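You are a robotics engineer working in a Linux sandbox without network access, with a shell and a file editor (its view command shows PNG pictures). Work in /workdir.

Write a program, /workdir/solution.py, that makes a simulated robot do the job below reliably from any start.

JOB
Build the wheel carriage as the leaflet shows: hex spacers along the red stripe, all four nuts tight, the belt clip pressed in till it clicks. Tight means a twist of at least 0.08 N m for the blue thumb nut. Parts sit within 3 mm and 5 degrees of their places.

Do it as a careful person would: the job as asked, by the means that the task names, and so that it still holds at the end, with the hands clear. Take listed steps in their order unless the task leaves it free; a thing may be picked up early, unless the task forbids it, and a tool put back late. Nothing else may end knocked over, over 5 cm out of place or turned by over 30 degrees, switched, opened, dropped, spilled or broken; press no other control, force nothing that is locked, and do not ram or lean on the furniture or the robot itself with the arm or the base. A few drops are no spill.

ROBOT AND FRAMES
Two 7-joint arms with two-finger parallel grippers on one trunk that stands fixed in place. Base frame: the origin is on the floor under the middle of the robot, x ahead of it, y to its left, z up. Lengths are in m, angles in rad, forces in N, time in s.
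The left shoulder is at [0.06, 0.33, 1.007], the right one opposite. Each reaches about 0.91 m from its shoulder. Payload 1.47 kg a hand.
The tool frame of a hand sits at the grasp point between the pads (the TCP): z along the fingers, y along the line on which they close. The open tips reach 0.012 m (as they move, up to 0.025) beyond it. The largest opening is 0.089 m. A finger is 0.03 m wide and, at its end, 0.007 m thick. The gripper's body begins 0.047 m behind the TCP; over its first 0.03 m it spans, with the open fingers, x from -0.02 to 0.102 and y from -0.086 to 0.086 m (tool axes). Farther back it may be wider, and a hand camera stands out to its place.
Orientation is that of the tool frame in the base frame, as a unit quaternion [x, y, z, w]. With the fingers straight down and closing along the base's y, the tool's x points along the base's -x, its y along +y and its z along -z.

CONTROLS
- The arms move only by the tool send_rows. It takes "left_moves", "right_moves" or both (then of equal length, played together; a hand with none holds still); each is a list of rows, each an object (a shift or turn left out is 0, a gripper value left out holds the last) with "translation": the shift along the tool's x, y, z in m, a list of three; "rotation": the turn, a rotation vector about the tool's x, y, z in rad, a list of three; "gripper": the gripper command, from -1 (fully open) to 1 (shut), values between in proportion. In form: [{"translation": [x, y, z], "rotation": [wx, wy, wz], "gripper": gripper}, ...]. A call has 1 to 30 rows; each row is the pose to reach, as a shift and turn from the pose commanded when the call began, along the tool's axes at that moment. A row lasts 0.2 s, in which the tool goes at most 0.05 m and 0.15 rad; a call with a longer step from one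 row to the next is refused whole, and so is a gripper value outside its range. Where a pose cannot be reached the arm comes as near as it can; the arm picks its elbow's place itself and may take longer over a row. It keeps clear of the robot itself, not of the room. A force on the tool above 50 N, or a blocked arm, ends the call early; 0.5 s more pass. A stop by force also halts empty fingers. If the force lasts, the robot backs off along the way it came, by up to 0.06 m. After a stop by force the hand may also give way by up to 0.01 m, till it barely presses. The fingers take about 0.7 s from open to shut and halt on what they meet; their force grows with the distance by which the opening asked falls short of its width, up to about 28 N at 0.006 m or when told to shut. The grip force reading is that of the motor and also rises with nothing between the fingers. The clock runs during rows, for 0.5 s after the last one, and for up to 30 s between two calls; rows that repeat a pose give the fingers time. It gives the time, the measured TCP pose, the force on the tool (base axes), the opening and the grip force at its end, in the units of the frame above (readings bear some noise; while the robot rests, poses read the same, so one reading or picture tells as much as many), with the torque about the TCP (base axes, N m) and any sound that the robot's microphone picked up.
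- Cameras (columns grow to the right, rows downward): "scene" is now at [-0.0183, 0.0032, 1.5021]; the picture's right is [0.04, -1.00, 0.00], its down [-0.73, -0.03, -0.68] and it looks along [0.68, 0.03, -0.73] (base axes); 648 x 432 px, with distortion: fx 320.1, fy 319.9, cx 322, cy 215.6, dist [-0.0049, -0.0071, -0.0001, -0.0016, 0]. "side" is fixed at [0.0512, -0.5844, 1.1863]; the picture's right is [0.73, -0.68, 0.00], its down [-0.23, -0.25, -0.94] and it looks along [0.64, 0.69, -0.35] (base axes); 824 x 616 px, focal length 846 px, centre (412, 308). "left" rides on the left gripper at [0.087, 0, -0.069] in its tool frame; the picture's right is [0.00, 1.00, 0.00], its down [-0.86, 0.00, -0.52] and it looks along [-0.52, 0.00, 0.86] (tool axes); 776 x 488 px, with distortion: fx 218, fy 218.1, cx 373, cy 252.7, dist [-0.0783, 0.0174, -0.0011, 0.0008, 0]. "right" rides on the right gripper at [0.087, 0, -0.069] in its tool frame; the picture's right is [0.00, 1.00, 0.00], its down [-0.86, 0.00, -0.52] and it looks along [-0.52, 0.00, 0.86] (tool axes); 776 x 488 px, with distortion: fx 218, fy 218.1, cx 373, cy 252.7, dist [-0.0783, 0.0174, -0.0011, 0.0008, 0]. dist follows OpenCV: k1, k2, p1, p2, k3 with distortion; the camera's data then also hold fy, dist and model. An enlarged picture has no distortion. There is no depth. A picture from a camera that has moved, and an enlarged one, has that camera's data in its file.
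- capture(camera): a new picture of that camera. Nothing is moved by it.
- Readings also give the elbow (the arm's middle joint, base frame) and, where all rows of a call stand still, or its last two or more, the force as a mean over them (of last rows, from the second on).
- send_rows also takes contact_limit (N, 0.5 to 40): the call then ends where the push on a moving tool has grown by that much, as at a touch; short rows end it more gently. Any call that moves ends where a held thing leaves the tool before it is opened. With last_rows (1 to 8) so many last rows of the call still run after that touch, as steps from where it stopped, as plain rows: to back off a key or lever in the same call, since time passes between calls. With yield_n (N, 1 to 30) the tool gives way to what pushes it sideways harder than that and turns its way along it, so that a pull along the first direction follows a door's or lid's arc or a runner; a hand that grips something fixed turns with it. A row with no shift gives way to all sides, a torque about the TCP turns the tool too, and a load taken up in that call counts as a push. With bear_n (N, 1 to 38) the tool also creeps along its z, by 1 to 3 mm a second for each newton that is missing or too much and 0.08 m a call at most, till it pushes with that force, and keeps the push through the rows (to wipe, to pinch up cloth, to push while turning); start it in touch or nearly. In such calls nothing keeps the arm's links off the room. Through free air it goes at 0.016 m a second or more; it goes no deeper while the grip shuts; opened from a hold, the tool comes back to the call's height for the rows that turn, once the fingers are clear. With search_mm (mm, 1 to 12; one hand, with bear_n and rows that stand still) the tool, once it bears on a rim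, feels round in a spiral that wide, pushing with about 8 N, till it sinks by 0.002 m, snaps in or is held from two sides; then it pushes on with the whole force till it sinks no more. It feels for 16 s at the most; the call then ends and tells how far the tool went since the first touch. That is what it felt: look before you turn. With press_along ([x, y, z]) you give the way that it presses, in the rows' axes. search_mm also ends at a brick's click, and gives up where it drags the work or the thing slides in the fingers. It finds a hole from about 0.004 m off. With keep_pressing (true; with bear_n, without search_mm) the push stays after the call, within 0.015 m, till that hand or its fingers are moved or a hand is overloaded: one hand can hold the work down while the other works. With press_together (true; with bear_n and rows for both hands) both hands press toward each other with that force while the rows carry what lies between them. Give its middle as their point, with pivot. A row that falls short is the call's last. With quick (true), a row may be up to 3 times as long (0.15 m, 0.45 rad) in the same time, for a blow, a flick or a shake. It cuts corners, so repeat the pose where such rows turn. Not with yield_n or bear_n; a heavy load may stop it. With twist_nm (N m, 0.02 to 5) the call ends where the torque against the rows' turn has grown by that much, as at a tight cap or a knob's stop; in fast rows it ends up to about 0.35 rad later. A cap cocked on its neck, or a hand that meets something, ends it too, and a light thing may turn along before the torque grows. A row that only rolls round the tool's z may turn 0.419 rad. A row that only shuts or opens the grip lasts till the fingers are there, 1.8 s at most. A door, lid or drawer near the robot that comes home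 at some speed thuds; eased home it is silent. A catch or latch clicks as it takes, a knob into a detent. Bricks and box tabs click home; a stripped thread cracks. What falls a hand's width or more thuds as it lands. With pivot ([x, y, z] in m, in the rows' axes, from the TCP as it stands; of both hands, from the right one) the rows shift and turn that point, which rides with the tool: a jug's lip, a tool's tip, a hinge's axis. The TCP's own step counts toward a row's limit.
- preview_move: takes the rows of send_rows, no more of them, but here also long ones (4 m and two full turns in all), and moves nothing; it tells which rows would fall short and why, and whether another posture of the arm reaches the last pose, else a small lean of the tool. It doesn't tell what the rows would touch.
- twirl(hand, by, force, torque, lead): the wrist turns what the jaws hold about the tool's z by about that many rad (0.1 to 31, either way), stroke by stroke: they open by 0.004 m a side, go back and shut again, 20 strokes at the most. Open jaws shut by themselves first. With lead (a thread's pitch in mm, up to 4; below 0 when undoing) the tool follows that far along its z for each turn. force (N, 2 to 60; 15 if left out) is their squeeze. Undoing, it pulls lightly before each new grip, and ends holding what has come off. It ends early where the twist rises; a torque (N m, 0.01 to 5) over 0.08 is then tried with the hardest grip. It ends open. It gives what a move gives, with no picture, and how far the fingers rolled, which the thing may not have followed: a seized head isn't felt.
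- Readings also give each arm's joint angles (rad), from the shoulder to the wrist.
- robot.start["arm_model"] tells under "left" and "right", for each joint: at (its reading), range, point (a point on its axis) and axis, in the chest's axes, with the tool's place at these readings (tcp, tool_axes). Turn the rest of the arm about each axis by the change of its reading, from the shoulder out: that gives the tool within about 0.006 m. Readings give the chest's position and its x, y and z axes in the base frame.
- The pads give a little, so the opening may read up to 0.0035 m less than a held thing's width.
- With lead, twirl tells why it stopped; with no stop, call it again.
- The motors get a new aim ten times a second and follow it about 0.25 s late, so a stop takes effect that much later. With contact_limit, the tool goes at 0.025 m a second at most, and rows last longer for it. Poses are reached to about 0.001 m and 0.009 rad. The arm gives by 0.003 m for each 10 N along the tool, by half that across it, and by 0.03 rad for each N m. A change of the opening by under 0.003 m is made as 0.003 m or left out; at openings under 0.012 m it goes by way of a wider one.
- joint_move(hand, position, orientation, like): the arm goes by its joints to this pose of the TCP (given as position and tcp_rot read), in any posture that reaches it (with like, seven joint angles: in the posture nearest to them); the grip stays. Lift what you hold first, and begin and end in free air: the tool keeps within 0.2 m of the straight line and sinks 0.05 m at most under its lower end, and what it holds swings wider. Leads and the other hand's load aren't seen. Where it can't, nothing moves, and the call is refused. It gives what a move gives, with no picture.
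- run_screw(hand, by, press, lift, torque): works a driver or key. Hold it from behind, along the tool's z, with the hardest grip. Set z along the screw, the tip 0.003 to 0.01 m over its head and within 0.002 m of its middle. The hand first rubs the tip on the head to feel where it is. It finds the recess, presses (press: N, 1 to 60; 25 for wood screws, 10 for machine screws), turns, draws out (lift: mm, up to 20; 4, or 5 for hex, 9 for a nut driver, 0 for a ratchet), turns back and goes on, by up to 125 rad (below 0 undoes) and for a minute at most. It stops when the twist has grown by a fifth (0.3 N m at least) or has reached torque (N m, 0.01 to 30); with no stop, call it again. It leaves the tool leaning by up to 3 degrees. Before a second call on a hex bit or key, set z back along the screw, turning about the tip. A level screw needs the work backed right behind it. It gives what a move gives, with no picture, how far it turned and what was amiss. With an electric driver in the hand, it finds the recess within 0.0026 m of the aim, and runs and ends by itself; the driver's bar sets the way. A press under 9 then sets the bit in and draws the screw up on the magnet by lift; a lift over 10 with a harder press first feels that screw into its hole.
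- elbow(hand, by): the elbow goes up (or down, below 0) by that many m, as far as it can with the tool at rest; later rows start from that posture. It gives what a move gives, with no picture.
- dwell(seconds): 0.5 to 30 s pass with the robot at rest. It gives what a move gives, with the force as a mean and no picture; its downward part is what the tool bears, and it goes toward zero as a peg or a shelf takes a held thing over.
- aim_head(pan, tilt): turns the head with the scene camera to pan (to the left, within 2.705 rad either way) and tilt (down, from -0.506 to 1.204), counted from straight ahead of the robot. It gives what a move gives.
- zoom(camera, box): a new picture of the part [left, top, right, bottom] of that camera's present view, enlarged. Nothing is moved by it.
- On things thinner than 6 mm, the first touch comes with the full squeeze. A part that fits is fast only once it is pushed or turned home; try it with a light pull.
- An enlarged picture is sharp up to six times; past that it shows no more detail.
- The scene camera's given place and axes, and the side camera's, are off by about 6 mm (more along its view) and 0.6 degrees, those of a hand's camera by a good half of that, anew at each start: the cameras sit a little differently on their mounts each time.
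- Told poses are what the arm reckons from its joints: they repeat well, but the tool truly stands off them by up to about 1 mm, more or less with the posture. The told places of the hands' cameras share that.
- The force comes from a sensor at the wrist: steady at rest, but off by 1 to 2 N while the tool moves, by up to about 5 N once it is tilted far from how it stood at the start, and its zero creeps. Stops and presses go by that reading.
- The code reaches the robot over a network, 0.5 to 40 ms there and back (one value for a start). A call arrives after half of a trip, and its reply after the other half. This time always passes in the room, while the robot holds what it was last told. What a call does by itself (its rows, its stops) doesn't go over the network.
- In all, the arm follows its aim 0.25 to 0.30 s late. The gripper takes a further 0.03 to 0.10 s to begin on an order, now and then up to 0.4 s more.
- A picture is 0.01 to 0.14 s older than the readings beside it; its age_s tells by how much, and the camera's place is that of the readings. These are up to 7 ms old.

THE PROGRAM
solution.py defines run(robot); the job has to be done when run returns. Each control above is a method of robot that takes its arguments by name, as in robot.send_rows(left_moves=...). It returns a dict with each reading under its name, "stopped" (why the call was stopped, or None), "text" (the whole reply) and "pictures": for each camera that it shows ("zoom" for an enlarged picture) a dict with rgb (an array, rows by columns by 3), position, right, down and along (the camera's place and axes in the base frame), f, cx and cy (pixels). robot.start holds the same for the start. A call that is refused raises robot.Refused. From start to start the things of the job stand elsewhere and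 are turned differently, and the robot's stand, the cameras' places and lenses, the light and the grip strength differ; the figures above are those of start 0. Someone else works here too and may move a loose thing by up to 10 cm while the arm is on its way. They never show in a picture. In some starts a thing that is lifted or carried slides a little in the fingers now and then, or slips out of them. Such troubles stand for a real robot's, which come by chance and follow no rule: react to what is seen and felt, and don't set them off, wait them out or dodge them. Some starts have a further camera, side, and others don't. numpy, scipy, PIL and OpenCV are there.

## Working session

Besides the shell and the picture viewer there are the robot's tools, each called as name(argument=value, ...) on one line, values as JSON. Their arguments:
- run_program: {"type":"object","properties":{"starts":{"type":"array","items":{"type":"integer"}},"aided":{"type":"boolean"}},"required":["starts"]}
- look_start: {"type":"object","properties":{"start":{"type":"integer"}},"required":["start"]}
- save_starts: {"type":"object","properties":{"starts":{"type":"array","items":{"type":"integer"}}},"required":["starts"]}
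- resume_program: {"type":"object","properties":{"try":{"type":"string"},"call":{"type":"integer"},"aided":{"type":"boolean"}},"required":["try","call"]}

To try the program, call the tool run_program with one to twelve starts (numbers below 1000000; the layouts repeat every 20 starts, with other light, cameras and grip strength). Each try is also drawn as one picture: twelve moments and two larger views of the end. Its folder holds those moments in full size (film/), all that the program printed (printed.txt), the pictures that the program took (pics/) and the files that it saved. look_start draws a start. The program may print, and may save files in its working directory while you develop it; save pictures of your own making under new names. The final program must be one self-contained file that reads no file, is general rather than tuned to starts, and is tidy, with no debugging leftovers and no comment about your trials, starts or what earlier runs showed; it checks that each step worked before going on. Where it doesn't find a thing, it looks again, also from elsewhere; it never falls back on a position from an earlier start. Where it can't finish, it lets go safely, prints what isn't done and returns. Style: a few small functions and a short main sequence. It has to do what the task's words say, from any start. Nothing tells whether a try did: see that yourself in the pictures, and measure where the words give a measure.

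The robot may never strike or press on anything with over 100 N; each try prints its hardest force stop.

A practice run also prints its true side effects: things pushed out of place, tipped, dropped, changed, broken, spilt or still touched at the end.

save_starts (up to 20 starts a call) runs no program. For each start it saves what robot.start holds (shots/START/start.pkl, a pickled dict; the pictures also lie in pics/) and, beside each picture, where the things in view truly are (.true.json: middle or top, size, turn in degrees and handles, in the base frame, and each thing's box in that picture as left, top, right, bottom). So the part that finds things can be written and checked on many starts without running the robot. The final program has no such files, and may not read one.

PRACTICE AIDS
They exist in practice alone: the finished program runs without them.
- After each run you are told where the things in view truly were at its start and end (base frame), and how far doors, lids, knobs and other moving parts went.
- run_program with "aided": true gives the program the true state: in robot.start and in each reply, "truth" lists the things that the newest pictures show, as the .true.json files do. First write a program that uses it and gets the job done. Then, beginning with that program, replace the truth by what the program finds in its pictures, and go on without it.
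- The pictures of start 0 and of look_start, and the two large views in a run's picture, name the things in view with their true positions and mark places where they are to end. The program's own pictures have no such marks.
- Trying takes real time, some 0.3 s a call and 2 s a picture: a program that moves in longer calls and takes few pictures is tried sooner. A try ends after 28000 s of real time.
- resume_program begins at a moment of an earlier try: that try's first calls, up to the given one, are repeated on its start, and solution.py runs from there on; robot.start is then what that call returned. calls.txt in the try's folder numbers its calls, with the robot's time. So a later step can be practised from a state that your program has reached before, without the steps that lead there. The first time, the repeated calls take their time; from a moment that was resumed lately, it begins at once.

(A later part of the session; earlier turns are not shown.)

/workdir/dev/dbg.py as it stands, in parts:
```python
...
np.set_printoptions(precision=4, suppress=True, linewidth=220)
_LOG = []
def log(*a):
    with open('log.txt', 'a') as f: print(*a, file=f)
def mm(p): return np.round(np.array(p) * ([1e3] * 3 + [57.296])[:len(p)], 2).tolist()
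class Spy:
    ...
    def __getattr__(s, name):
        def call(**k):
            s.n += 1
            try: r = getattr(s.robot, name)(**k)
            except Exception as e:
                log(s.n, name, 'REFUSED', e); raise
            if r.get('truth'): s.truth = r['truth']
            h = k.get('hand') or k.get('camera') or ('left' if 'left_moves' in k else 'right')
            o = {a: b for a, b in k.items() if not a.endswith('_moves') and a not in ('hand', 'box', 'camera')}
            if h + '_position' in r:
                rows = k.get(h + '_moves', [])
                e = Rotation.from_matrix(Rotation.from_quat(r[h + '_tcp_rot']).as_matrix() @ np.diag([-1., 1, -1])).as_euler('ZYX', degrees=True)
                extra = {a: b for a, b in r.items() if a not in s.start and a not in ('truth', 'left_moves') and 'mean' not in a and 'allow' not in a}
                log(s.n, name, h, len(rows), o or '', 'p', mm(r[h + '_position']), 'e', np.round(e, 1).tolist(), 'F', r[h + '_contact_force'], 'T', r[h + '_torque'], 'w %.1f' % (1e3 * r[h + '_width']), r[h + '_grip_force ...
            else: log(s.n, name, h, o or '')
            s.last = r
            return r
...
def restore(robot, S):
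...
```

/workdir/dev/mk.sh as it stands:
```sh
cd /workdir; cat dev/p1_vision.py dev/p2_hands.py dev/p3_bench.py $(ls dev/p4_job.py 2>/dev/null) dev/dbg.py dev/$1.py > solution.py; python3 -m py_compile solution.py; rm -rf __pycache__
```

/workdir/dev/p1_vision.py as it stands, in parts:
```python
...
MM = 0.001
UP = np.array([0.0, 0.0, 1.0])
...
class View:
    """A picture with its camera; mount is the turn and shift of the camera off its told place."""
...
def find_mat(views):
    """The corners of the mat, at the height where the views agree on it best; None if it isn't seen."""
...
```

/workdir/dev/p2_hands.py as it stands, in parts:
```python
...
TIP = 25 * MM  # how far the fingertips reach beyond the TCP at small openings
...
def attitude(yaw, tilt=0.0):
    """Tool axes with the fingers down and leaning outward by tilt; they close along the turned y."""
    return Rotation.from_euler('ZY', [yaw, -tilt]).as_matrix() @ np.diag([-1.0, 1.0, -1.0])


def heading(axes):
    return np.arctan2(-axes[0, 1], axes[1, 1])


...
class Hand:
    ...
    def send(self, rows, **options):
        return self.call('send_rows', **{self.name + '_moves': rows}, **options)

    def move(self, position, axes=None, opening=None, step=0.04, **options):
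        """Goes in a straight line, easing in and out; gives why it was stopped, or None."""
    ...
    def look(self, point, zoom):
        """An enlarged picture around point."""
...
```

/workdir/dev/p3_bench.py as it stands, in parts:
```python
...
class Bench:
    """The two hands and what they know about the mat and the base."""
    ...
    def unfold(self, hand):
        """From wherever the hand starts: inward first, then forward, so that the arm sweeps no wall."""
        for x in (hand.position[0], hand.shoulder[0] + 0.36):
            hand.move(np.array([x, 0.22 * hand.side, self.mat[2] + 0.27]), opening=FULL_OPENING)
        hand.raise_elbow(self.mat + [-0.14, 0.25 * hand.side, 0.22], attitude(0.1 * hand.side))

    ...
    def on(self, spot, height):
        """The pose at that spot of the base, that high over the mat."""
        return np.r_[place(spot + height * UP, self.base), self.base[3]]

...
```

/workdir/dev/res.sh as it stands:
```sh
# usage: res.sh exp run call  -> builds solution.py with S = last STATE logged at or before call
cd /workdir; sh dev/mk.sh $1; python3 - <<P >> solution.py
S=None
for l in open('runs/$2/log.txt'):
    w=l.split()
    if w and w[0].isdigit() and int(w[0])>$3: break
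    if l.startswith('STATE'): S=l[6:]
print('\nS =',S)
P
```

```bash
cd /workdir; cut -c1-260 runs/015_start1/log.txt | grep -v STATE | tail -n +5 | sed 's/ el \[[^]]*\]//; s/send_rows right//'
```

```text
4  21 {'twist_nm': 0.1} p [635.1, 16.0, 820.2] e [72.5, -0.2, -0.1] F [0.3, 0.5, 3.1] T [0.05, -0.03, 0.03] w 15.8 28.4 t 432.9  
   J7 2.248 [0.41, 0.46, 3.1] [0.4, 1.4, -0.9]
5  4  p [634.5, 15.1, 821.4] e [72.4, -0.1, 0.1] F [0.3, -0.1, 0.0] T [0.02, 0.03, 0.01] w 22.1 0.1 t 434.5  
6  15  p [635.0, 14.9, 821.2] e [-1.1, 0.1, -0.1] F [0.3, -0.1, 0.1] T [0.02, 0.04, 0.02] w 22.1 0.1 t 438.0  
   J7 -2.382 [0.27, -0.04, 0.13] [0.3, 0.3, 0.1]
7 zoom right 
    fit plate [610.45, -14.27, 785.08, -7.28] share 0.44
    fit nut [634.76, 14.95, 794.52, -1.52] share 0.76
8  1  p [635.1, 14.8, 821.2] e [-1.1, 0.1, -0.1] F [0.6, 0.1, 0.1] T [0.03, 0.03, 0.03] w 15.2 28.0 t 439.9  
stroke 1
9  21 {'twist_nm': 0.1} p [635.5, 15.0, 820.5] e [72.3, -0.3, 0.2] F [-0.9, -1.2, 4.2] T [-0.05, 0.05, 0.02] w 14.9 27.8 t 444.6  
   J7 2.239 [-0.68, -0.8, 4.12] [0.8, 0.4, -0.6]
10  4  p [634.4, 14.9, 821.4] e [72.3, 0.0, 0.2] F [0.3, -0.2, 0.1] T [0.02, 0.03, 0.02] w 22.1 0.1 t 446.2  
11  15  p [634.8, 14.7, 821.7] e [-1.1, 0.0, 0.1] F [0.2, 0.1, 0.1] T [-0.02, 0.02, 0.02] w 22.1 0.0 t 449.8  
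   J7 -2.386 [0.25, 0.09, 0.2] [0.1, 0.1, 0.6]
12  1  p [634.7, 14.8, 821.5] e [-1.1, 0.0, 0.1] F [0.6, 0.2, 0.1] T [-0.01, 0.05, 0.02] w 15.8 27.9 t 450.7  
stroke 2
13  21 {'twist_nm': 0.1} p [635.2, 15.4, 820.8] e [72.4, -0.2, 0.0] F [-0.4, -0.7, 3.8] T [0.02, 0.02, 0.02] w 15.5 27.8 t 455.9  
   J7 2.232 [-0.54, -0.65, 3.86] [0.5, 0.8, -0.3]
14  4  p [634.7, 14.7, 821.2] e [72.4, -0.2, 0.0] F [0.2, 0.0, -0.1] T [-0.01, 0.03, 0.02] w 21.5 0.0 t 457.4  
15  15  p [634.4, 14.9, 820.9] e [-1.1, 0.1, -0.1] F [0.3, -0.2, 0.0] T [0.02, 0.03, 0.01] w 21.5 0.2 t 461.0  
   J7 -2.379 [0.22, -0.2, 0.21] [-0.3, 0.3, -0.2]
16  1  p [634.4, 15.0, 821.0] e [-1.1, -0.0, -0.1] F [0.4, 0.0, 0.2] T [0.02, 0.04, 0.02] w 15.8 28.0 t 461.9  
stroke 3
17  21 {'twist_nm': 0.1} p [635.0, 14.6, 820.2] e [72.2, -0.3, 0.1] F [-1.8, -1.1, 4.3] T [-0.01, 0.09, 0.02] w 15.8 27.8 t 467.1  
   J7 2.239 [-1.51, -1.09, 4.39] [0.3, 0.0, -0.9]
18  4  p [634.7, 14.3, 821.2] e [72.2, -0.3, -0.1] F [0.2, 0.0, -0.2] T [0.0, 0.03, 0.02] w 22.1 0.1 t 468.6  
19  15  p [634.4, 14.6, 821.0] e [-1.0, 0.0, 0.0] F [0.4, 0.0, 0.0] T [0.0, 0.05, 0.02] w 22.1 0.2 t 472.2  
   J7 -2.389 [0.27, 0.04, -0.06] [-0.3, 0.0, -0.1]
20 zoom right 
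    fit plate [609.96, -13.8, 784.94, -9.16] share 0.43
    fit nut [634.99, 14.78, 792.64, -1.52] share 0.77
21  1  p [634.5, 14.6, 821.0] e [-1.1, 0.0, 0.0] F [0.6, 0.2, 0.0] T [-0.01, 0.05, 0.02] w 14.9 27.9 t 474.2  
stroke 4
22  21 {'twist_nm': 0.1} p [635.1, 14.4, 820.5] e [72.5, -0.3, 0.0] F [-1.7, -1.1, 4.2] T [0.0, 0.1, 0.02] w 14.9 27.7 t 479.7  
   J7 2.227 [-1.62, -1.07, 4.16] [0.4, -0.2, -0.6]
23  4  p [634.7, 14.4, 821.5] e [72.5, -0.3, 0.4] F [0.4, -0.1, -0.2] T [0.0, 0.05, 0.01] w 22.1 0.1 t 481.3  
24  15  p [634.3, 15.0, 820.8] e [-1.0, 0.0, 0.0] F [0.2, 0.0, -0.1] T [-0.02, 0.03, 0.02] w 22.1 0.1 t 484.8  
   J7 -2.382 [0.12, 0.06, -0.01] [-0.4, 0.4, -0.3]
25  1  p [634.4, 15.0, 821.0] e [-1.0, -0.1, 0.0] F [0.3, -0.1, 0.1] T [0.0, 0.03, 0.01] w 15.8 28.2 t 485.8  
stroke 5
26  21 {'twist_nm': 0.1} p [635.1, 14.5, 820.2] e [72.2, -0.2, 0.0] F [-1.5, -1.3, 4.2] T [0.02, 0.1, 0.02] w 15.8 28.1 t 490.9  
   J7 2.241 [-1.31, -1.25, 4.21] [0.4, -0.1, -0.9]
27  4  p [634.7, 14.4, 821.4] e [72.2, -0.2, 0.3] F [0.4, -0.4, -0.1] T [0.05, 0.06, 0.01] w 22.1 0.0 t 492.5  
28  15  p [635.0, 15.0, 821.0] e [-1.0, 0.1, 0.1] F [0.3, -0.1, -0.1] T [-0.01, 0.03, 0.01] w 22.1 0.0 t 496.0  
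   J7 -2.389 [0.29, 0.0, -0.09] [0.3, 0.4, -0.1]
29  1  p [635.1, 14.8, 821.1] e [-1.0, 0.0, 0.2] F [0.1, -0.6, 0.0] T [0.01, 0.03, 0.02] w 15.5 27.5 t 497.0  
stroke 6
30  21 {'twist_nm': 0.1} p [635.1, 15.1, 820.4] e [72.2, -0.4, -0.2] F [-0.1, -0.4, 3.4] T [-0.07, 0.01, 0.03] w 15.5 27.3 t 502.1  
   J7 2.238 [-0.05, -0.52, 3.39] [0.4, 0.5, -0.7]
31  4  p [635.0, 14.9, 821.1] e [72.2, -0.4, 0.3] F [0.6, -0.1, 0.0] T [-0.01, 0.08, 0.02] w 21.5 0.0 t 503.7  
32  15  p [634.3, 14.8, 821.5] e [-1.1, -0.1, 0.2] F [0.4, 0.1, 0.0] T [-0.03, 0.05, 0.02] w 21.5 0.2 t 507.2  
   J7 -2.388 [0.4, 0.11, -0.16] [-0.4, 0.2, 0.4]
33 zoom right 
    fit plate [609.2, -13.13, 785.09, -10.58] share 0.44
    fit nut [634.97, 14.71, 790.77, -1.52] share 0.70
34  1  p [634.4, 14.8, 821.4] e [-1.1, -0.1, 0.2] F [0.5, 0.3, -0.2] T [-0.02, 0.05, 0.02] w 14.9 28.1 t 509.1  
stroke 7
35  21 {'twist_nm': 0.1} p [635.5, 14.6, 820.9] e [-160.5, 0.3, -0.3] F [-0.3, 0.0, 0.8] T [0.01, 0.04, 0.0] w 14.9 28.4 t 512.2 stopped in row 13 (right hand): the torque grew by the amount asked; the commanded pose is no
   J7 0.175 None [0.8, 0.0, -0.2]
turned 2.782084040745497
36  1  p [635.5, 14.6, 820.8] e [-160.5, 0.3, -0.3] F [0.4, -0.1, -0.1] T [0.0, 0.04, 0.02] w 22.1 0.1 t 513.1  
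37  9  p [635.4, 14.4, 821.0] e [-1.1, -0.2, 0.5] F [0.3, 0.0, -0.1] T [-0.01, 0.04, 0.02] w 22.1 0.0 t 515.5  
   J7 -2.389 [0.13, 0.07, -0.07] [0.7, -0.2, -0.1]
38 zoom right 
    fit plate [611.3, -15.38, 785.24, -6.3] share 0.41
    fit nut [634.82, 14.26, 790.69, -1.52] share 0.77
39  1  p [635.4, 14.3, 821.0] e [-1.1, -0.2, 0.5] F [0.3, 0.1, -0.1] T [-0.01, 0.03, 0.02] w 15.8 27.6 t 517.3  
40  3  p [636.3, 14.7, 820.8] e [-1.3, -0.5, 0.5] F [-2.2, -2.1, 7.9] T [-0.09, 0.11, 0.01] w 15.8 27.9 t 518.4  
41  3  p [636.8, 14.9, 821.2] e [-5.4, -0.6, 0.5] F [-1.9, -1.9, 7.8] T [-0.09, 0.12, 0.02] w 15.8 27.9 t 519.6  
   J7 -2.32 [-2.12, -1.95, 7.97] [2.1, 0.3, 0.1]
42  3  p [637.0, 15.2, 821.2] e [-10.0, -0.4, 0.5] F [-1.1, -0.9, 7.0] T [-0.04, 0.08, 0.01] w 15.8 27.9 t 520.7  
   J7 -2.244 [-1.05, -1.07, 7.14] [2.3, 0.6, 0.1]
43  3  p [637.2, 15.4, 821.2] e [-14.6, -0.5, 0.8] F [-2.3, -1.6, 7.5] T [-0.11, 0.1, 0.01] w 15.8 28.3 t 521.9  
   J7 -2.169 [-2.13, -1.62, 7.56] [2.5, 0.8, 0.1]
44  3  p [636.9, 15.9, 820.9] e [-19.1, -0.1, 0.7] F [-1.6, -0.8, 7.1] T [-0.02, 0.08, 0.02] w 15.8 28.5 t 523.0  
   J7 -2.098 [-1.27, -0.55, 6.81] [2.2, 1.3, -0.2]
45  3  p [637.0, 16.2, 820.9] e [-23.5, -0.2, 0.7] F [-1.4, -0.8, 6.8] T [-0.03, 0.09, 0.02] w 15.8 28.1 t 524.2  
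   J7 -2.025 [-1.35, -0.71, 6.79] [2.3, 1.6, -0.2]
46  3  p [637.0, 16.4, 820.8] e [-28.4, -0.3, 0.7] F [-1.3, 0.3, 6.6] T [0.04, 0.06, 0.01] w 15.8 27.5 t 525.4  
   J7 -1.944 [-1.3, 0.0, 6.71] [2.3, 1.8, -0.3]
47  3  p [637.4, 16.4, 820.8] e [-32.9, -0.1, 0.8] F [-0.6, 0.6, 6.1] T [0.04, 0.01, 0.02] w 15.8 27.4 t 526.5  
   J7 -1.874 [-0.41, 0.65, 6.11] [2.7, 1.8, -0.3]
48  3  p [637.2, 16.4, 820.7] e [-37.5, -0.1, 1.0] F [1.4, 1.3, 5.9] T [0.05, -0.02, 0.1] w 15.8 28.3 t 527.7  
   J7 -1.801 [1.58, 1.47, 5.9] [2.5, 1.8, -0.4]
49  3  p [637.5, 16.3, 820.6] e [-41.8, -0.1, 0.8] F [-0.6, 0.4, 6.6] T [0.03, 0.03, 0.01] w 15.8 28.0 t 528.8  
   J7 -1.73 [-0.53, 0.46, 6.51] [2.8, 1.7, -0.5]
50  3  p [637.3, 16.2, 820.3] e [-46.7, 0.3, 0.9] F [1.5, 1.7, 5.7] T [-0.01, 0.02, 0.07] w 15.8 27.2 t 530.0  
   J7 -1.655 [1.4, 1.59, 5.82] [2.6, 1.6, -0.8]
51  3  p [637.4, 16.1, 820.1] e [-51.3, 0.1, 0.7] F [0.9, -0.2, 6.4] T [-0.04, 0.07, 0.06] w 15.5 27.9 t 531.1  
   J7 -1.576 [0.86, -0.12, 6.28] [2.7, 1.5, -1.0]
52  3  p [637.4, 16.3, 819.8] e [-55.9, 0.0, 0.8] F [1.7, 1.0, 5.2] T [-0.04, 0.06, 0.02] w 15.5 28.5 t 532.3  
   J7 -1.499 [1.71, 0.81, 5.2] [2.7, 1.7, -1.3]
53  2  p [636.1, 14.5, 821.3] e [-55.9, 0.0, 0.5] F [0.1, 0.2, -0.1] T [0.04, 0.01, 0.01] w 15.2 28.0 t 534.0  
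54  1  p [636.1, 14.5, 821.3] e [-55.9, 0.0, 0.5] F [0.5, 0.0, 0.0] T [-0.01, 0.07, 0.02] w 22.4 0.0 t 535.8  
55 zoom right 
    fit plate [600.17, -6.05, 784.56, 32.0] share 0.13
    fit nut [638.1, 14.27, 790.04, -1.52] share 0.91
56  7  p [635.8, 15.2, 847.8] e [-55.8, 0.0, 0.5] F [0.3, 0.0, -0.3] T [-0.01, 0.04, 0.01] w 22.4 0.0 t 538.3  
```

```bash
cd /workdir; nproc; free -g | head -2; for d in runs/006_* runs/011_* runs/013* runs/014* runs/015*; do echo $d $(stat -c '%y' $d/solution.py | cut -c12-19) $(stat -c '%y' $d/film.png | cut -c12-19) $(stat -c '%y' $d/log.txt 2>/dev/null| cut -c12-19) $(tail -1 $d/calls.txt); done; python3 dev/lm.py 015_start1 2 0.8 7 33 38 55
```

```text
2
               total        used        free      shared  buff/cache   available
Mem:               3           0           3           0           0           3
runs/006_start1 02:09:49 00:00:00 02:10:05 12 11.7 s send_rows
runs/006_start11 02:09:34 00:00:00 02:09:53 12 16.1 s send_rows
runs/006_start12 02:10:04 00:00:00 02:10:18 12 11.7 s send_rows
runs/006_start2 02:09:50 00:00:00 02:10:05 12 11.2 s send_rows
runs/006_start3 02:09:50 00:00:00 02:10:06 12 11.5 s send_rows
runs/006_start4 02:09:33 00:00:00 02:09:52 12 14.4 s send_rows
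runs/006_start6 02:10:03 00:00:00 02:10:18 12 12.2 s send_rows
runs/006_start7 02:09:48 00:00:00 02:10:04 12 12.8 s send_rows
runs/006_start8 02:09:33 00:00:00 02:09:50 12 12.0 s send_rows
runs/006_start9 02:09:33 00:00:00 02:09:50 12 11.0 s send_rows
runs/011_start1 02:26:13 00:00:00 02:36:01 355 397.3 s zoom
runs/011_start2 02:26:14 00:00:00 02:32:28 238 261.9 s send_rows
runs/013_start1 02:50:21 00:00:00 03:14:45 385 637.0 s zoom
runs/014_start1 03:16:34 00:00:00 03:24:23 396 454.8 s zoom
runs/015_start1 03:25:53 00:00:00 03:37:57 435 538.3 s send_rows
```

View /workdir/dev/m.png

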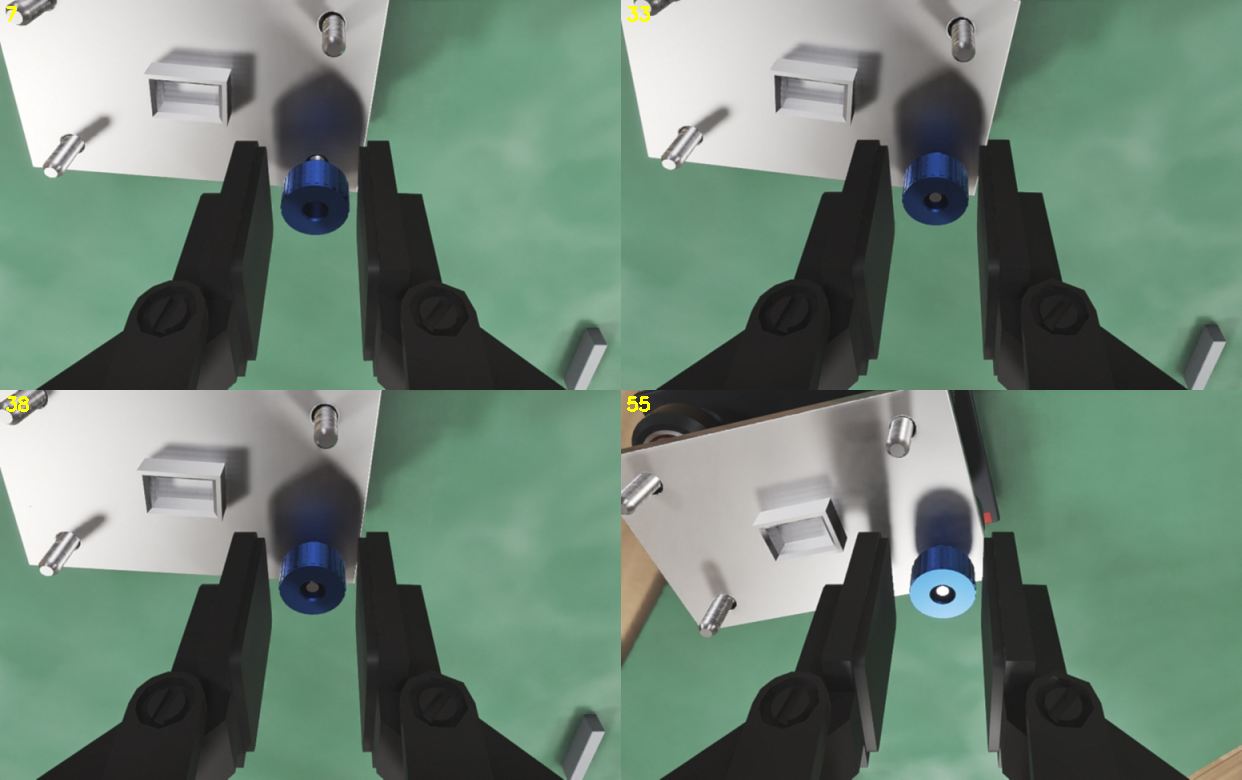

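```bash
cd /workdir; python3 - <<'E'
s=open('dev/dbg.py').read()
s=s.replace("""'t', r['time_s'], r['stopped'] or '', extra or '')""","""'t', r['time_s'], 'real %d' % (_time.time() - _T0), (r['stopped'] or '')[:75], {a: b for a, b in extra.items() if not a.startswith('stopped')} or '')""")
s=s.replace("_LOG = []","_T0 = _time.time()")
open('dev/dbg.py','w').write(s)
E
cat > dev/e7.py <<'E'
def run(robot):
    robot, b = restore(robot, S)
    try:
        h = b.right
        home = h.position
        def truth(tag):
            h.look(h.position - 0.025 * UP, 2)
            out = [(t.get('name', '')[:18], t.get('middle'), t.get('turn')) if False else t for t in robot.truth if ('nut' in str(t)[:60] or 'base plate' in str(t)[:60])]
            log('TRUTH', tag, 'yaw %.1f' % np.degrees(heading(h.axes)), [{k: v for k, v in t.items() if k not in ('box', 'size', 'boxes')} for t in out][:3])
        truth('start')
        for limit, press in ((0.1, 11), (0.15, 11), (0.2, 11), (0.25, 15), (0.3, 15), (0.4, 18), (0.6, 18)):
            rows = [dict(translation=[0, 0, press * MM * min(i, 2) / 2], rotation=[0, 0, 0.06 * min(max(i - 4, 0), 10)]) for i in range(1, 17)]
            r = h.send(rows, twist_nm=limit)
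            if not r['stopped']: h.send([dict(translation=[0, 0, -press * MM])])
            log('   text', r['text'][r['text'].find('head pan'):].replace('\n', ' ; ')[:400])
            truth(limit)
    except Exception:
        log(_tb.format_exc()); print(_tb.format_exc()[-600:])
E
sh dev/res.sh e7 015_start1 39; sed -n 417,419p runs/015_start1/calls.txt
```

```text
417 515.5 s zoom
418 517.3 s send_rows
419 518.4 s send_rows
```

resume_program(try="015_start1", call=418, aided=true)

```text
start 1: the program ran to its end; ended at 557 s after 25 calls; force stops 0; side effects: carriage nut0 is still touched; carriage plate is still touched; picture: runs/016_start1/film.png
truly, at the start (base frame, m): carriage base plate middle [0.729, -0.015, 0.774], turned -91.0 degrees; round spacer middle [0.617, 0.082, 0.752], turned -91.0 degrees; round spacer middle [0.619, 0.174, 0.752], turned -91.0 degrees; black guide wheel middle [0.617, -0.103, 0.753], turned -91.0 degrees; round spacer middle [0.618, 0.128, 0.752], turned -91.0 degrees; round spacer middle [0.62, 0.22, 0.752], turned -91.0 degrees; black guide wheel middle [0.616, -0.158, 0.753], turned -91.0 degrees; brass hex spacer middle [0.672, 0.081, 0.752], turned -91.0 degrees; brass hex spacer middle [0.674, 0.173, 0.752], turned -91.0 degrees; black guide wheel middle [0.615, -0.213, 0.753], turned -91.0 degrees; brass hex spacer middle [0.673, 0.127, 0.752], turned -91.0 degrees; brass hex spacer middle [0.675, 0.219, 0.752], turned -91.0 degrees; black guide wheel middle [0.613, -0.268, 0.753], turned -91.0 degrees; carriage top plate middle [0.788, 0.158, 0.762], turned -91.0 degrees; blue thumb nut middle [0.682, -0.109, 0.754], turned -91.0 degrees; blue thumb nut middle [0.681, -0.161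, 0.754], turned -91.0 degrees
truly, at the end (base frame, m): carriage base plate middle [0.667, 0.035, 0.781], turned 62.0 degrees; black guide wheel middle [0.635, 0.016, 0.777], turned 59.0 degrees; round spacer middle [0.7, 0.054, 0.767], turned 60.0 degrees; black guide wheel middle [0.665, 0.073, 0.777], turned 60.0 degrees; brass hex spacer middle [0.635, 0.017, 0.767], turned 62.0 degrees; black guide wheel middle [0.67, -0.002, 0.777], turned 59.0 degrees; black guide wheel middle [0.7, 0.054, 0.777], turned 150.0 degrees; carriage top plate middle [0.667, 0.036, 0.797], turned 62.0 degrees; blue thumb nut middle [0.635, 0.017, 0.803], turned 59.0 degrees; blue thumb nut middle [0.681, -0.161, 0.754], turned -91.0 degrees; blue thumb nut middle [0.68, -0.213, 0.754], turned -91.0 degrees; blue thumb nut middle [0.679, -0.265, 0.754], turned -91.0 degrees; carriage kit board middle [0.71, -0.015, 0.748], turned -91.0 degrees; carriage leaflet middle [0.984, 0.151, 0.873], turned -89.0 degrees; oak board middle [0.65, 0.59, 0.865], turned -90.0 degrees; sanding block middle [0.81, 0.55, 0.865], turned -90.0 degrees
```

```bash
cd /workdir; cut -c1-600 runs/016_start1/log.txt | grep -v STATE | sed 's/ el \[[^]]*\]//; s/send_rows right//'
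```

```text
1 capture left 
2 capture right 
3 dwell right 0 {'seconds': 0.5} p [635.3, 14.5, 820.9] e [-1.1, -0.2, 0.6] F [0.3, 0.0, -0.1] T [0.0, 0.03, 0.02] w 15.8 28.1 t 518.4 real 629  
4 zoom right 
TRUTH start yaw -1.1 [{'name': 'carriage base plate', 'centre': [0.612, -0.015, 0.774], 'yaw': -96.0, 'tilt': 0, 'foot_top_z': [0.748, 0.8]}, {'name': 'blue thumb nut', 'centre': [0.635, 0.015, 0.796], 'yaw': -93.0, 'tilt': 0, 'foot_top_z': [0.79, 0.802]}, {'name': 'blue thumb nut', 'centre': [0.681, -0.161, 0.754], 'yaw': -91.0, 'tilt': 0, 'foot_top_z': [0.748, 0.76]}]
5  16 {'twist_nm': 0.1} p [638.2, 16.6, 820.4] e [-35.2, -0.2, 0.8] F [-1.8, -0.9, 12.4] T [-0.04, 0.04, 0.01] w 15.8 27.9 t 523.8 real 687  
6  1  p [636.0, 15.5, 820.3] e [-35.2, 0.1, 0.3] F [0.7, 1.3, -0.1] T [0.07, -0.04, 0.01] w 15.8 27.8 t 524.5 real 696  
   text head pan, tilt: [-0.093, 0.805]
7 zoom right 
TRUTH 0.1 yaw -35.2 [{'name': 'carriage base plate', 'centre': [0.6, 0.004, 0.774], 'yaw': -130.0, 'tilt': 0, 'foot_top_z': [0.748, 0.801]}, {'name': 'blue thumb nut', 'centre': [0.636, 0.016, 0.796], 'yaw': -127.0, 'tilt': 0, 'foot_top_z': [0.79, 0.802]}, {'name': 'blue thumb nut', 'centre': [0.681, -0.161, 0.754], 'yaw': -91.0, 'tilt': 0, 'foot_top_z': [0.748, 0.76]}]
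8  16 {'twist_nm': 0.15} p [637.6, 16.9, 819.6] e [-69.8, 0.4, 0.7] F [-2.8, 0.0, 12.3] T [-0.05, 0.15, 0.02] w 15.8 27.5 t 528.7 real 741  
9  1  p [635.6, 14.6, 820.1] e [-69.8, 0.2, 0.4] F [0.2, 0.0, -0.3] T [-0.03, -0.06, 0.02] w 15.8 27.6 t 530.3 real 758  
   text head pan, tilt: [-0.093, 0.805]
10 zoom right 
TRUTH 0.15 yaw -69.8 [{'name': 'carriage base plate', 'centre': [0.599, 0.025, 0.774], 'yaw': -164.0, 'tilt': 1, 'foot_top_z': [0.748, 0.801]}, {'name': 'blue thumb nut', 'centre': [0.636, 0.015, 0.796], 'yaw': -160.0, 'tilt': 1, 'foot_top_z': [0.79, 0.803]}, {'name': 'blue thumb nut', 'centre': [0.681, -0.161, 0.754], 'yaw': -91.0, 'tilt': 0, 'foot_top_z': [0.748, 0.76]}]
11  16 {'twist_nm': 0.2} p [637.7, 16.5, 817.8] e [-104.0, 0.5, 0.4] F [-2.0, -1.8, 6.9] T [-0.06, 0.14, 0.08] w 14.9 27.6 t 535.2 real 818  
12  1  p [635.5, 15.3, 820.5] e [-104.1, 0.0, 0.3] F [0.4, 0.0, -0.2] T [-0.06, -0.03, 0.02] w 14.9 28.1 t 536.1 real 828  
   text head pan, tilt: [-0.093, 0.805]
13 zoom right 
TRUTH 0.2 yaw -104.1 [{'name': 'carriage base plate', 'centre': [0.602, 0.032, 0.777], 'yaw': -174.0, 'tilt': 0, 'foot_top_z': [0.75, 0.803]}, {'name': 'blue thumb nut', 'centre': [0.636, 0.015, 0.798], 'yaw': -171.0, 'tilt': 0, 'foot_top_z': [0.792, 0.804]}, {'name': 'blue thumb nut', 'centre': [0.681, -0.161, 0.754], 'yaw': -91.0, 'tilt': 0, 'foot_top_z': [0.748, 0.76]}]
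14  16 {'twist_nm': 0.25} p [638.2, 17.9, 817.1] e [-138.2, 0.9, -0.0] F [-1.9, 0.2, 10.0] T [0.02, 0.08, 0.08] w 15.2 28.1 t 540.8 real 889  
15  1  p [635.7, 14.9, 820.5] e [-138.4, -0.0, 0.1] F [0.2, 0.1, -0.1] T [-0.09, -0.05, 0.0] w 14.9 27.7 t 541.7 real 900  
   text head pan, tilt: [-0.093, 0.805]
16 zoom right 
TRUTH 0.25 yaw -138.4 [{'name': 'carriage base plate', 'centre': [0.613, 0.045, 0.777], 'yaw': 159.0, 'tilt': 0, 'foot_top_z': [0.751, 0.804]}, {'name': 'blue thumb nut', 'centre': [0.635, 0.015, 0.799], 'yaw': 156.0, 'tilt': 0, 'foot_top_z': [0.793, 0.805]}, {'name': 'blue thumb nut', 'centre': [0.681, -0.161, 0.754], 'yaw': -91.0, 'tilt': 0, 'foot_top_z': [0.748, 0.76]}]
17  16 {'twist_nm': 0.3} p [638.0, 18.0, 816.4] e [-172.8, 1.1, -0.5] F [-0.8, -0.2, 9.9] T [-0.05, 0.07, 0.07] w 15.2 28.1 t 546.2 real 958  
18  1  p [635.3, 15.3, 821.0] e [-172.9, 0.2, 0.0] F [0.4, 0.0, 0.0] T [-0.11, 0.04, 0.02] w 14.9 28.2 t 547.0 real 968  
   text head pan, tilt: [-0.093, 0.805]
19 zoom right 
TRUTH 0.3 yaw -172.9 [{'name': 'carriage base plate', 'centre': [0.633, 0.053, 0.778], 'yaw': 125.0, 'tilt': 0, 'foot_top_z': [0.752, 0.805]}, {'name': 'blue thumb nut', 'centre': [0.635, 0.015, 0.8], 'yaw': 122.0, 'tilt': 0, 'foot_top_z': [0.794, 0.806]}, {'name': 'blue thumb nut', 'centre': [0.681, -0.161, 0.754], 'yaw': -91.0, 'tilt': 0, 'foot_top_z': [0.748, 0.76]}]
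20  16 {'twist_nm': 0.4} p [638.6, 17.7, 814.3] e [152.7, 0.7, -1.0] F [0.3, 0.8, 10.5] T [-0.04, 0.07, 0.05] w 15.5 28.2 t 551.6 real 1035  
21  1  p [635.3, 15.1, 819.5] e [152.7, -0.0, -0.1] F [0.4, 0.1, 0.0] T [-0.13, 0.09, 0.02] w 15.5 28.0 t 552.5 real 1044  
   text head pan, tilt: [-0.093, 0.805]
22 zoom right 
TRUTH 0.4 yaw 152.7 [{'name': 'carriage base plate', 'centre': [0.65, 0.05, 0.779], 'yaw': 96.0, 'tilt': 1, 'foot_top_z': [0.753, 0.806]}, {'name': 'blue thumb nut', 'centre': [0.634, 0.016, 0.801], 'yaw': 94.0, 'tilt': 1, 'foot_top_z': [0.795, 0.807]}, {'name': 'blue thumb nut', 'centre': [0.681, -0.161, 0.754], 'yaw': -91.0, 'tilt': 0, 'foot_top_z': [0.748, 0.76]}]
23  16 {'twist_nm': 0.6} p [638.7, 17.7, 813.6] e [118.5, -0.3, -0.7] F [-1.1, -0.3, 10.4] T [-0.09, 0.13, 0.08] w 15.5 27.7 t 556.2 real 1098  
24  1  p [635.4, 15.1, 821.3] e [118.4, -0.3, -0.1] F [0.4, 0.0, 0.1] T [-0.08, 0.13, 0.01] w 15.2 28.1 t 557.0 real 1106  
   text head pan, tilt: [-0.093, 0.805]
25 zoom right 
TRUTH 0.6 yaw 118.4 [{'name': 'carriage base plate', 'centre': [0.667, 0.035, 0.781], 'yaw': 62.0, 'tilt': 0, 'foot_top_z': [0.754, 0.808]}, {'name': 'blue thumb nut', 'centre': [0.635, 0.017, 0.803], 'yaw': 59.0, 'tilt': 0, 'foot_top_z': [0.797, 0.809]}, {'name': 'blue thumb nut', 'centre': [0.681, -0.161, 0.754], 'yaw': -91.0, 'tilt': 0, 'foot_top_z': [0.748, 0.76]}]
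```

```bash
cd /workdir; cat > dev/e8.py <<'E'
def run(robot):
    robot = Spy(robot)
    try:
        b = Bench(robot)
        mat = find_mat([View(robot.start['pictures'][k]) for k in ('scene', 'left', 'right')])
        b.mat = mat.mean(0)
        for h in b.hands: h.floor = b.mat[2]
        for h in b.hands: b.unfold(h)
        b.base = np.r_[b.mat + [-0.085, 0, 0.06], 0]
        def roll(h, angle):
            n = int(abs(angle) / 0.41) + 1
            r = h.send([dict(rotation=[0, 0, angle * min(i, n) / n]) for i in range(1, n + 2)])
            log('    J', r[h.name + '_joint angles'], r['text'][r['text'].find('head pan') + 30:].replace('\n', ' ; ')[:400])
        for h in b.hands: roll(h, -h.side * (1.5 * np.pi - 0.1))
        for holder, turner in (b.hands, b.hands[::-1]):
            s = holder.side
            for h in b.hands: h.move(b.base[:3] + [0, 0.17 * h.side, 0.13], attitude(-h.side * np.pi / 2))
            axes = attitude(-s * np.pi / 2, 0.65)
            tip = b.on(np.array([0, 0.044 * s, 0]), 0.029)[:3]
            holder.move(tip - TIP * axes[:, 2], axes, 0.058)
            log('    J', holder.readings[holder.name + '_joint angles'], mm(holder.position - tip + TIP * axes[:, 2]))
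            for x in (0.02, -0.02):
                p = b.on(np.array([x, -0.032 * s, 0]), 0.0475 + TIP)[:3]
                turner.move(p, attitude(s * np.pi / 2), 0.022)
                log('    off', mm(turner.position - p))
                for a in (1.0, 2.0, 3.0, -1.0, -2.0, -3.0, -4.0):
                    r = robot.preview_move(**{turner.name + '_moves': [dict(rotation=[0, 0, a * i / 10]) for i in range(1, 11)]})
                    log('   PREVIEW', a, r['text'][:300].replace('\n', ' ; '))
                robot.capture(camera='side')
                roll(turner, -2.2 * s); robot.capture(camera='side'); robot.capture(camera='scene')
                roll(turner, 3.2 * s); roll(turner, -1.0 * s)
    except Exception:
        log(_tb.format_exc()); print(_tb.format_exc()[-600:])
E
sh dev/mk.sh e8
```

```text
(no output)
```

run_program(starts=[0])

```text
start 0: the program ran to its end; ended at 66 s after 70 calls; force stops 0; side effects: none; picture: runs/017_start0/film.png
truly, at the start (base frame, m): carriage base plate middle [0.735, -0.012, 0.774], turned -90.0 degrees; round spacer middle [0.62, 0.082, 0.752], turned -90.0 degrees; round spacer middle [0.619, 0.174, 0.752], turned -90.0 degrees; black guide wheel middle [0.625, -0.103, 0.753], turned -90.0 degrees; round spacer middle [0.619, 0.128, 0.752], turned -90.0 degrees; round spacer middle [0.619, 0.22, 0.752], turned -90.0 degrees; black guide wheel middle [0.625, -0.158, 0.753], turned -90.0 degrees; brass hex spacer middle [0.675, 0.082, 0.752], turned -90.0 degrees; brass hex spacer middle [0.674, 0.174, 0.752], turned -90.0 degrees; black guide wheel middle [0.625, -0.213, 0.753], turned -90.0 degrees; brass hex spacer middle [0.674, 0.128, 0.752], turned -90.0 degrees; brass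 hex spacer middle [0.674, 0.22, 0.752], turned -90.0 degrees; black guide wheel middle [0.625, -0.268, 0.753], turned -90.0 degrees; carriage top plate middle [0.789, 0.163, 0.762], turned -90.0 degrees; blue thumb nut middle [0.69, -0.108, 0.754], turned -90.0 degrees; blue thumb nut middle [0.69, -0.16, 0.754], turned -90.0 degrees
truly, at the end (base frame, m): carriage base plate middle [0.735, -0.012, 0.774], turned -90.0 degrees; round spacer middle [0.62, 0.082, 0.752], turned -90.0 degrees; round spacer middle [0.619, 0.174, 0.752], turned -90.0 degrees; black guide wheel middle [0.625, -0.103, 0.753], turned -90.0 degrees; round spacer middle [0.619, 0.128, 0.752], turned -90.0 degrees; round spacer middle [0.619, 0.22, 0.752], turned -90.0 degrees; black guide wheel middle [0.625, -0.158, 0.753], turned -90.0 degrees; brass hex spacer middle [0.675, 0.082, 0.752], turned -90.0 degrees; brass hex spacer middle [0.674, 0.174, 0.752], turned -90.0 degrees; black guide wheel middle [0.625, -0.213, 0.753], turned -90.0 degrees; brass hex spacer middle [0.674, 0.128, 0.752], turned -90.0 degrees; brass hex spacer middle [0.674, 0.22, 0.752], turned -90.0 degrees; black guide wheel middle [0.625, -0.268, 0.753], turned -90.0 degrees; carriage top plate middle [0.789, 0.163, 0.762], turned -90.0 degrees; blue thumb nut middle [0.69, -0.108, 0.754], turned -90.0 degrees; blue thumb nut middle [0.69, -0.16, 0.754], turned -90.0 degrees
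```

```bash
cd /workdir; cut -c1-330 runs/017_start0/log.txt | grep -v "STATE\|preview_move" | sed 's/ T \[[^]]*\]//; s/send_rows//'
```

```text
1  left 4  p [475.9, 220.1, 1018.3] e [0.0, 0.0, 0.0] F [0.1, -0.2, -0.1] w 88.8 0.0 el [0.07, 0.34, 1.3] t 3.3 real 5  
2  left 6  p [420.5, 219.7, 1018.2] e [0.0, 0.0, 0.0] F [0.2, -0.2, 0.1] w 88.8 0.1 el [0.02, 0.37, 1.3] t 5.1 real 6  
3 joint_move left 0 {'position': [0.570250762104988, 0.23843311816453938, 0.9680000000000002], 'orientation': [-0.04997916927067833, 0.9987502603949662, 0.0, 0.0], 'like': [-0.2, 0.4, 0.4, 1.8, -0.15, 1.1, -2.8]} p [570.2, 238.0, 968.0] e [5.5, -0.1, -0.1] F [0.1, -0.2, 0.2] w 88.8 0.2 el [0.16, 0.34, 1.29] t
4  right 7  p [358.1, -219.8, 1017.8] e [0.0, 0.1, 0.0] F [-0.3, 0.1, -0.1] w 88.8 0.0 el [0.01, -0.46, 1.27] t 8.8 real 10  
5  right 6  p [420.6, -220.3, 1018.6] e [-0.0, 0.1, -0.1] F [-0.2, -0.1, -0.2] w 88.8 0.0 el [0.05, -0.42, 1.29] t 10.6 real 11  
6 joint_move right 0 {'position': [0.570250762104988, -0.2615668818354606, 0.9680000000000002], 'orientation': [0.04997916927067833, 0.9987502603949662, 0.0, 0.0], 'like': [-0.2, 0.4, 0.4, 1.8, -0.15, 1.1, -2.8]} p [570.6, -261.1, 968.1] e [-5.7, 0.2, 0.1] F [-0.1, -0.1, 0.0] w 88.8 0.0 el [0.16, -0.34, 1.29
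7  left 13  p [570.1, 238.4, 967.7] e [-89.8, -0.2, 0.1] F [0.2, -0.1, 0.2] w 88.8 0.0 el [0.16, 0.32, 1.29] t 16.0 real 16  
    J [-0.003, 0.162, 0.192, 1.845, -0.031, 1.136, 1.773] 
8  right 13  p [570.5, -261.9, 968.1] e [90.0, 0.0, 0.0] F [-0.1, 0.2, 0.0] w 88.8 0.1 el [0.16, -0.32, 1.29] t 19.2 real 19  
    J [0.012, 0.152, 0.127, 1.855, -0.021, 1.136, 1.719] 
9  left 8  p [625.3, 158.5, 937.9] e [-90.0, 0.3, 0.0] F [0.2, 0.2, 0.1] w 88.8 0.1 el [0.23, 0.3, 1.25] t 21.3 real 21  
10  right 8  p [625.1, -180.8, 937.6] e [90.1, 0.0, 0.0] F [-0.1, 0.1, 0.1] w 88.8 0.0 el [0.22, -0.3, 1.25] t 23.4 real 23  
11  left 11  p [625.7, 47.4, 856.5] e [-89.8, -37.4, -0.2] F [0.1, 0.2, 0.1] w 57.9 0.2 el [0.27, 0.33, 1.22] t 26.2 real 25  
    J [-0.152, 0.635, 0.546, 1.731, 0.483, 0.719, 1.499] [0.45, -0.16, -0.4]
12  right 10  p [645.8, -43.7, 881.1] e [90.1, 0.1, 0.1] F [-0.1, 0.0, 0.1] w 22.1 0.0 el [0.28, -0.25, 1.19] t 28.7 real 27  
    off [0.55, -0.13, 0.6]
   PREVIEW 1.0 every row is in reach
   PREVIEW 2.0 right hand would fall short: row 9, 10 (row 9: joint 7 at its end (1 is at the shoulder); short by 0.0 m and 0.244 rad; another posture of the arm reaches the last pose)
   PREVIEW 3.0 right hand would fall short: row 6, 7, 8, 9, 10 (row 6: joint 7 at its end (1 is at the shoulder); short by 0.0 m and 0.244 rad; another posture of the arm reaches the last pose)
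   PREVIEW -1.0 every row is in reach
   PREVIEW -2.0 every row is in reach
   PREVIEW -3.0 every row is in reach
   PREVIEW -4.0 every row is in reach
20 capture side 
21  right 7  p [645.4, -44.1, 881.1] e [-144.0, 0.2, -0.2] F [-0.2, 0.0, 0.0] w 22.1 0.1 el [0.3, -0.28, 1.18] t 30.8 real 31  
    J [0.077, 0.787, 0.583, 1.267, -0.428, 1.206, 0.044] 
22 capture side 
23 capture scene 
24  right 9  p [645.9, -44.5, 881.1] e [32.6, 0.1, 0.1] F [-0.3, 0.0, -0.1] w 22.1 0.0 el [0.27, -0.23, 1.19] t 33.1 real 35  
    J [0.428, 0.714, 0.038, 1.271, -0.024, 1.161, 3.039] 
25  right 4  p [645.5, -43.5, 880.8] e [90.2, -0.0, 0.2] F [-0.4, -0.1, -0.1] w 22.1 0.2 el [0.28, -0.25, 1.19] t 34.5 real 36  
    J [0.325, 0.724, 0.197, 1.265, -0.141, 1.169, 2.098] 
26  right 5  p [605.1, -43.4, 880.0] e [89.8, -0.0, -0.3] F [-0.1, 0.1, -0.1] w 22.1 0.0 el [0.25, -0.25, 1.23] t 36.0 real 37  
    off [-0.15, 0.17, -0.5]
   PREVIEW 1.0 every row is in reach
   PREVIEW 2.0 right hand would fall short: row 9, 10 (row 9: joint 7 at its end (1 is at the shoulder); short by 0.001 m and 0.192 rad; another posture of the arm reaches the last pose)
   PREVIEW 3.0 right hand would fall short: row 6, 7, 8, 9, 10 (row 6: joint 7 at its end (1 is at the shoulder); short by 0.001 m and 0.175 rad; another posture of the arm reaches the last pose)
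   PREVIEW -1.0 every row is in reach
   PREVIEW -2.0 every row is in reach
   PREVIEW -3.0 every row is in reach
   PREVIEW -4.0 every row is in reach
34 capture side 
35  right 7  p [605.3, -43.8, 879.9] e [-144.1, 0.2, 0.2] F [-0.1, -0.1, -0.2] w 22.1 0.2 el [0.27, -0.3, 1.21] t 38.1 real 41  
    J [0.016, 0.66, 0.627, 1.496, -0.415, 1.117, 0.099] 
36 capture side 
37 capture scene 
38  right 9  p [605.5, -44.3, 880.8] e [32.3, -0.2, -0.2] F [-0.3, -0.1, 0.1] w 22.1 0.0 el [0.24, -0.24, 1.23] t 40.4 real 45  
    J [0.483, 0.569, 0.002, 1.51, -0.005, 1.061, 3.063] 
39  right 4  p [605.5, -43.9, 880.6] e [89.7, -0.2, -0.2] F [0.1, -0.1, 0.0] w 22.1 0.0 el [0.25, -0.25, 1.23] t 41.8 real 46  
    J [0.358, 0.574, 0.162, 1.51, -0.099, 1.061, 2.117] 
40  left 11  p [624.9, 158.4, 938.8] e [-90.0, -0.2, 0.0] F [0.1, 0.0, 0.0] w 57.9 0.2 el [0.23, 0.3, 1.25] t 44.5 real 48  
41  right 10  p [625.5, -181.6, 938.3] e [90.2, 0.2, 0.0] F [-0.5, 0.1, 0.1] w 22.1 0.1 el [0.22, -0.3, 1.25] t 47.1 real 50  
42  right 11  p [625.1, -70.0, 856.6] e [89.8, -37.1, 0.1] F [-0.1, 0.1, 0.1] w 57.9 0.0 el [0.26, -0.33, 1.22] t 49.8 real 52  
    J [-0.084, 0.585, 0.412, 1.747, 0.595, 0.771, 1.403] [-0.15, 0.7, -0.3]
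43  left 10  p [644.9, 20.8, 879.8] e [-90.0, 0.4, -0.1] F [0.5, -0.1, -0.1] w 22.1 0.1 el [0.28, 0.24, 1.18] t 52.3 real 54  
    off [-0.35, 0.37, -0.7]
   PREVIEW 1.0 every row is in reach
   PREVIEW 2.0 every row is in reach
   PREVIEW 3.0 every row is in reach
   PREVIEW -1.0 every row is in reach
   PREVIEW -2.0 left hand would fall short: row 8, 9, 10 (row 8: joint 7 at its end (1 is at the shoulder); short by 0.0 m and 0.087 rad; another posture of the arm reaches the last pose)
   PREVIEW -3.0 left hand would fall short: row 6, 7, 8, 9, 10 (row 6: joint 7 at its end (1 is at the shoulder); short by 0.0 m and 0.297 rad; another posture of the arm reaches the last pose)
   PREVIEW -4.0 left hand would fall short: row 4, 5, 6, 7, 8, 9, 10 (row 4: joint 7 at its end (1 is at the shoulder); short by 0.0 m and 0.105 rad; another posture of the arm reaches the last pose)
51 capture side 
52  left 7  p [644.9, 20.6, 880.2] e [143.9, -0.1, -0.3] F [0.2, -0.2, 0.1] w 22.1 0.0 el [0.3, 0.27, 1.17] t 54.4 real 58  
    J [0.117, 0.848, 0.62, 1.18, -0.482, 1.255, 0.089] 
53 capture side 
54 capture scene 
55  left 9  p [644.8, 20.7, 880.0] e [-32.8, 0.1, -0.0] F [0.2, -0.1, -0.1] w 22.1 0.0 el [0.27, 0.22, 1.18] t 56.9 real 62  
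    J [0.48, 0.757, 0.01, 1.197, -0.009, 1.189, 3.06] 
56  left 4  p [644.9, 21.3, 880.1] e [-90.2, 0.1, 0.1] F [0.0, -0.1, 0.2] w 22.1 0.1 el [0.28, 0.23, 1.18] t 58.2 real 63  
    J [0.379, 0.761, 0.169, 1.203, -0.129, 1.187, 2.117] 
57  left 5  p [605.1, 20.0, 880.0] e [-90.2, 0.1, 0.1] F [0.2, 0.0, 0.1] w 22.1 0.1 el [0.25, 0.24, 1.22] t 59.8 real 64  
    off [-0.15, -0.43, -0.5]
   PREVIEW 1.0 every row is in reach
   PREVIEW 2.0 every row is in reach
   PREVIEW 3.0 every row is in reach
   PREVIEW -1.0 every row is in reach
   PREVIEW -2.0 left hand would fall short: row 9, 10 (row 9: joint 7 at its end (1 is at the shoulder); short by 0.0 m and 0.244 rad; another posture of the arm reaches the last pose)
   PREVIEW -3.0 left hand would fall short: row 6, 7, 8, 9, 10 (row 6: joint 7 at its end (1 is at the shoulder); short by 0.0 m and 0.244 rad; another posture of the arm reaches the last pose)
   PREVIEW -4.0 left hand would fall short: row 5, 6, 7, 8, 9, 10 (row 5: joint 7 at its end (1 is at the shoulder); short by 0.001 m and 0.436 rad; another posture of the arm reaches the last pose)
65 capture side 
66  left 7  p [605.2, 19.7, 880.3] e [143.9, -0.2, -0.2] F [0.2, 0.0, 0.0] w 22.1 0.1 el [0.28, 0.28, 1.2] t 61.8 real 69  
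    J [0.115, 0.693, 0.565, 1.417, -0.389, 1.147, 0.108] 
67 capture side 
68 capture scene 
69  left 9  p [605.7, 20.0, 880.5] e [-32.4, 0.0, -0.3] F [0.3, -0.1, -0.1] w 22.1 0.2 el [0.24, 0.22, 1.22] t 64.3 real 73  
    J [0.578, 0.618, -0.082, 1.429, 0.058, 1.098, 3.06] 
70  left 4  p [605.7, 19.8, 880.6] e [-90.0, 0.2, 0.0] F [0.2, -0.5, 0.0] w 22.1 0.1 el [0.25, 0.23, 1.22] t 65.6 real 74  
    J [0.457, 0.618, 0.082, 1.429, -0.056, 1.1, 2.121] 
```

```bash
cd /workdir; python3 dev/lm.py 017_start0 2 0.75 20 22 36 65
```

```text
(no output)
```

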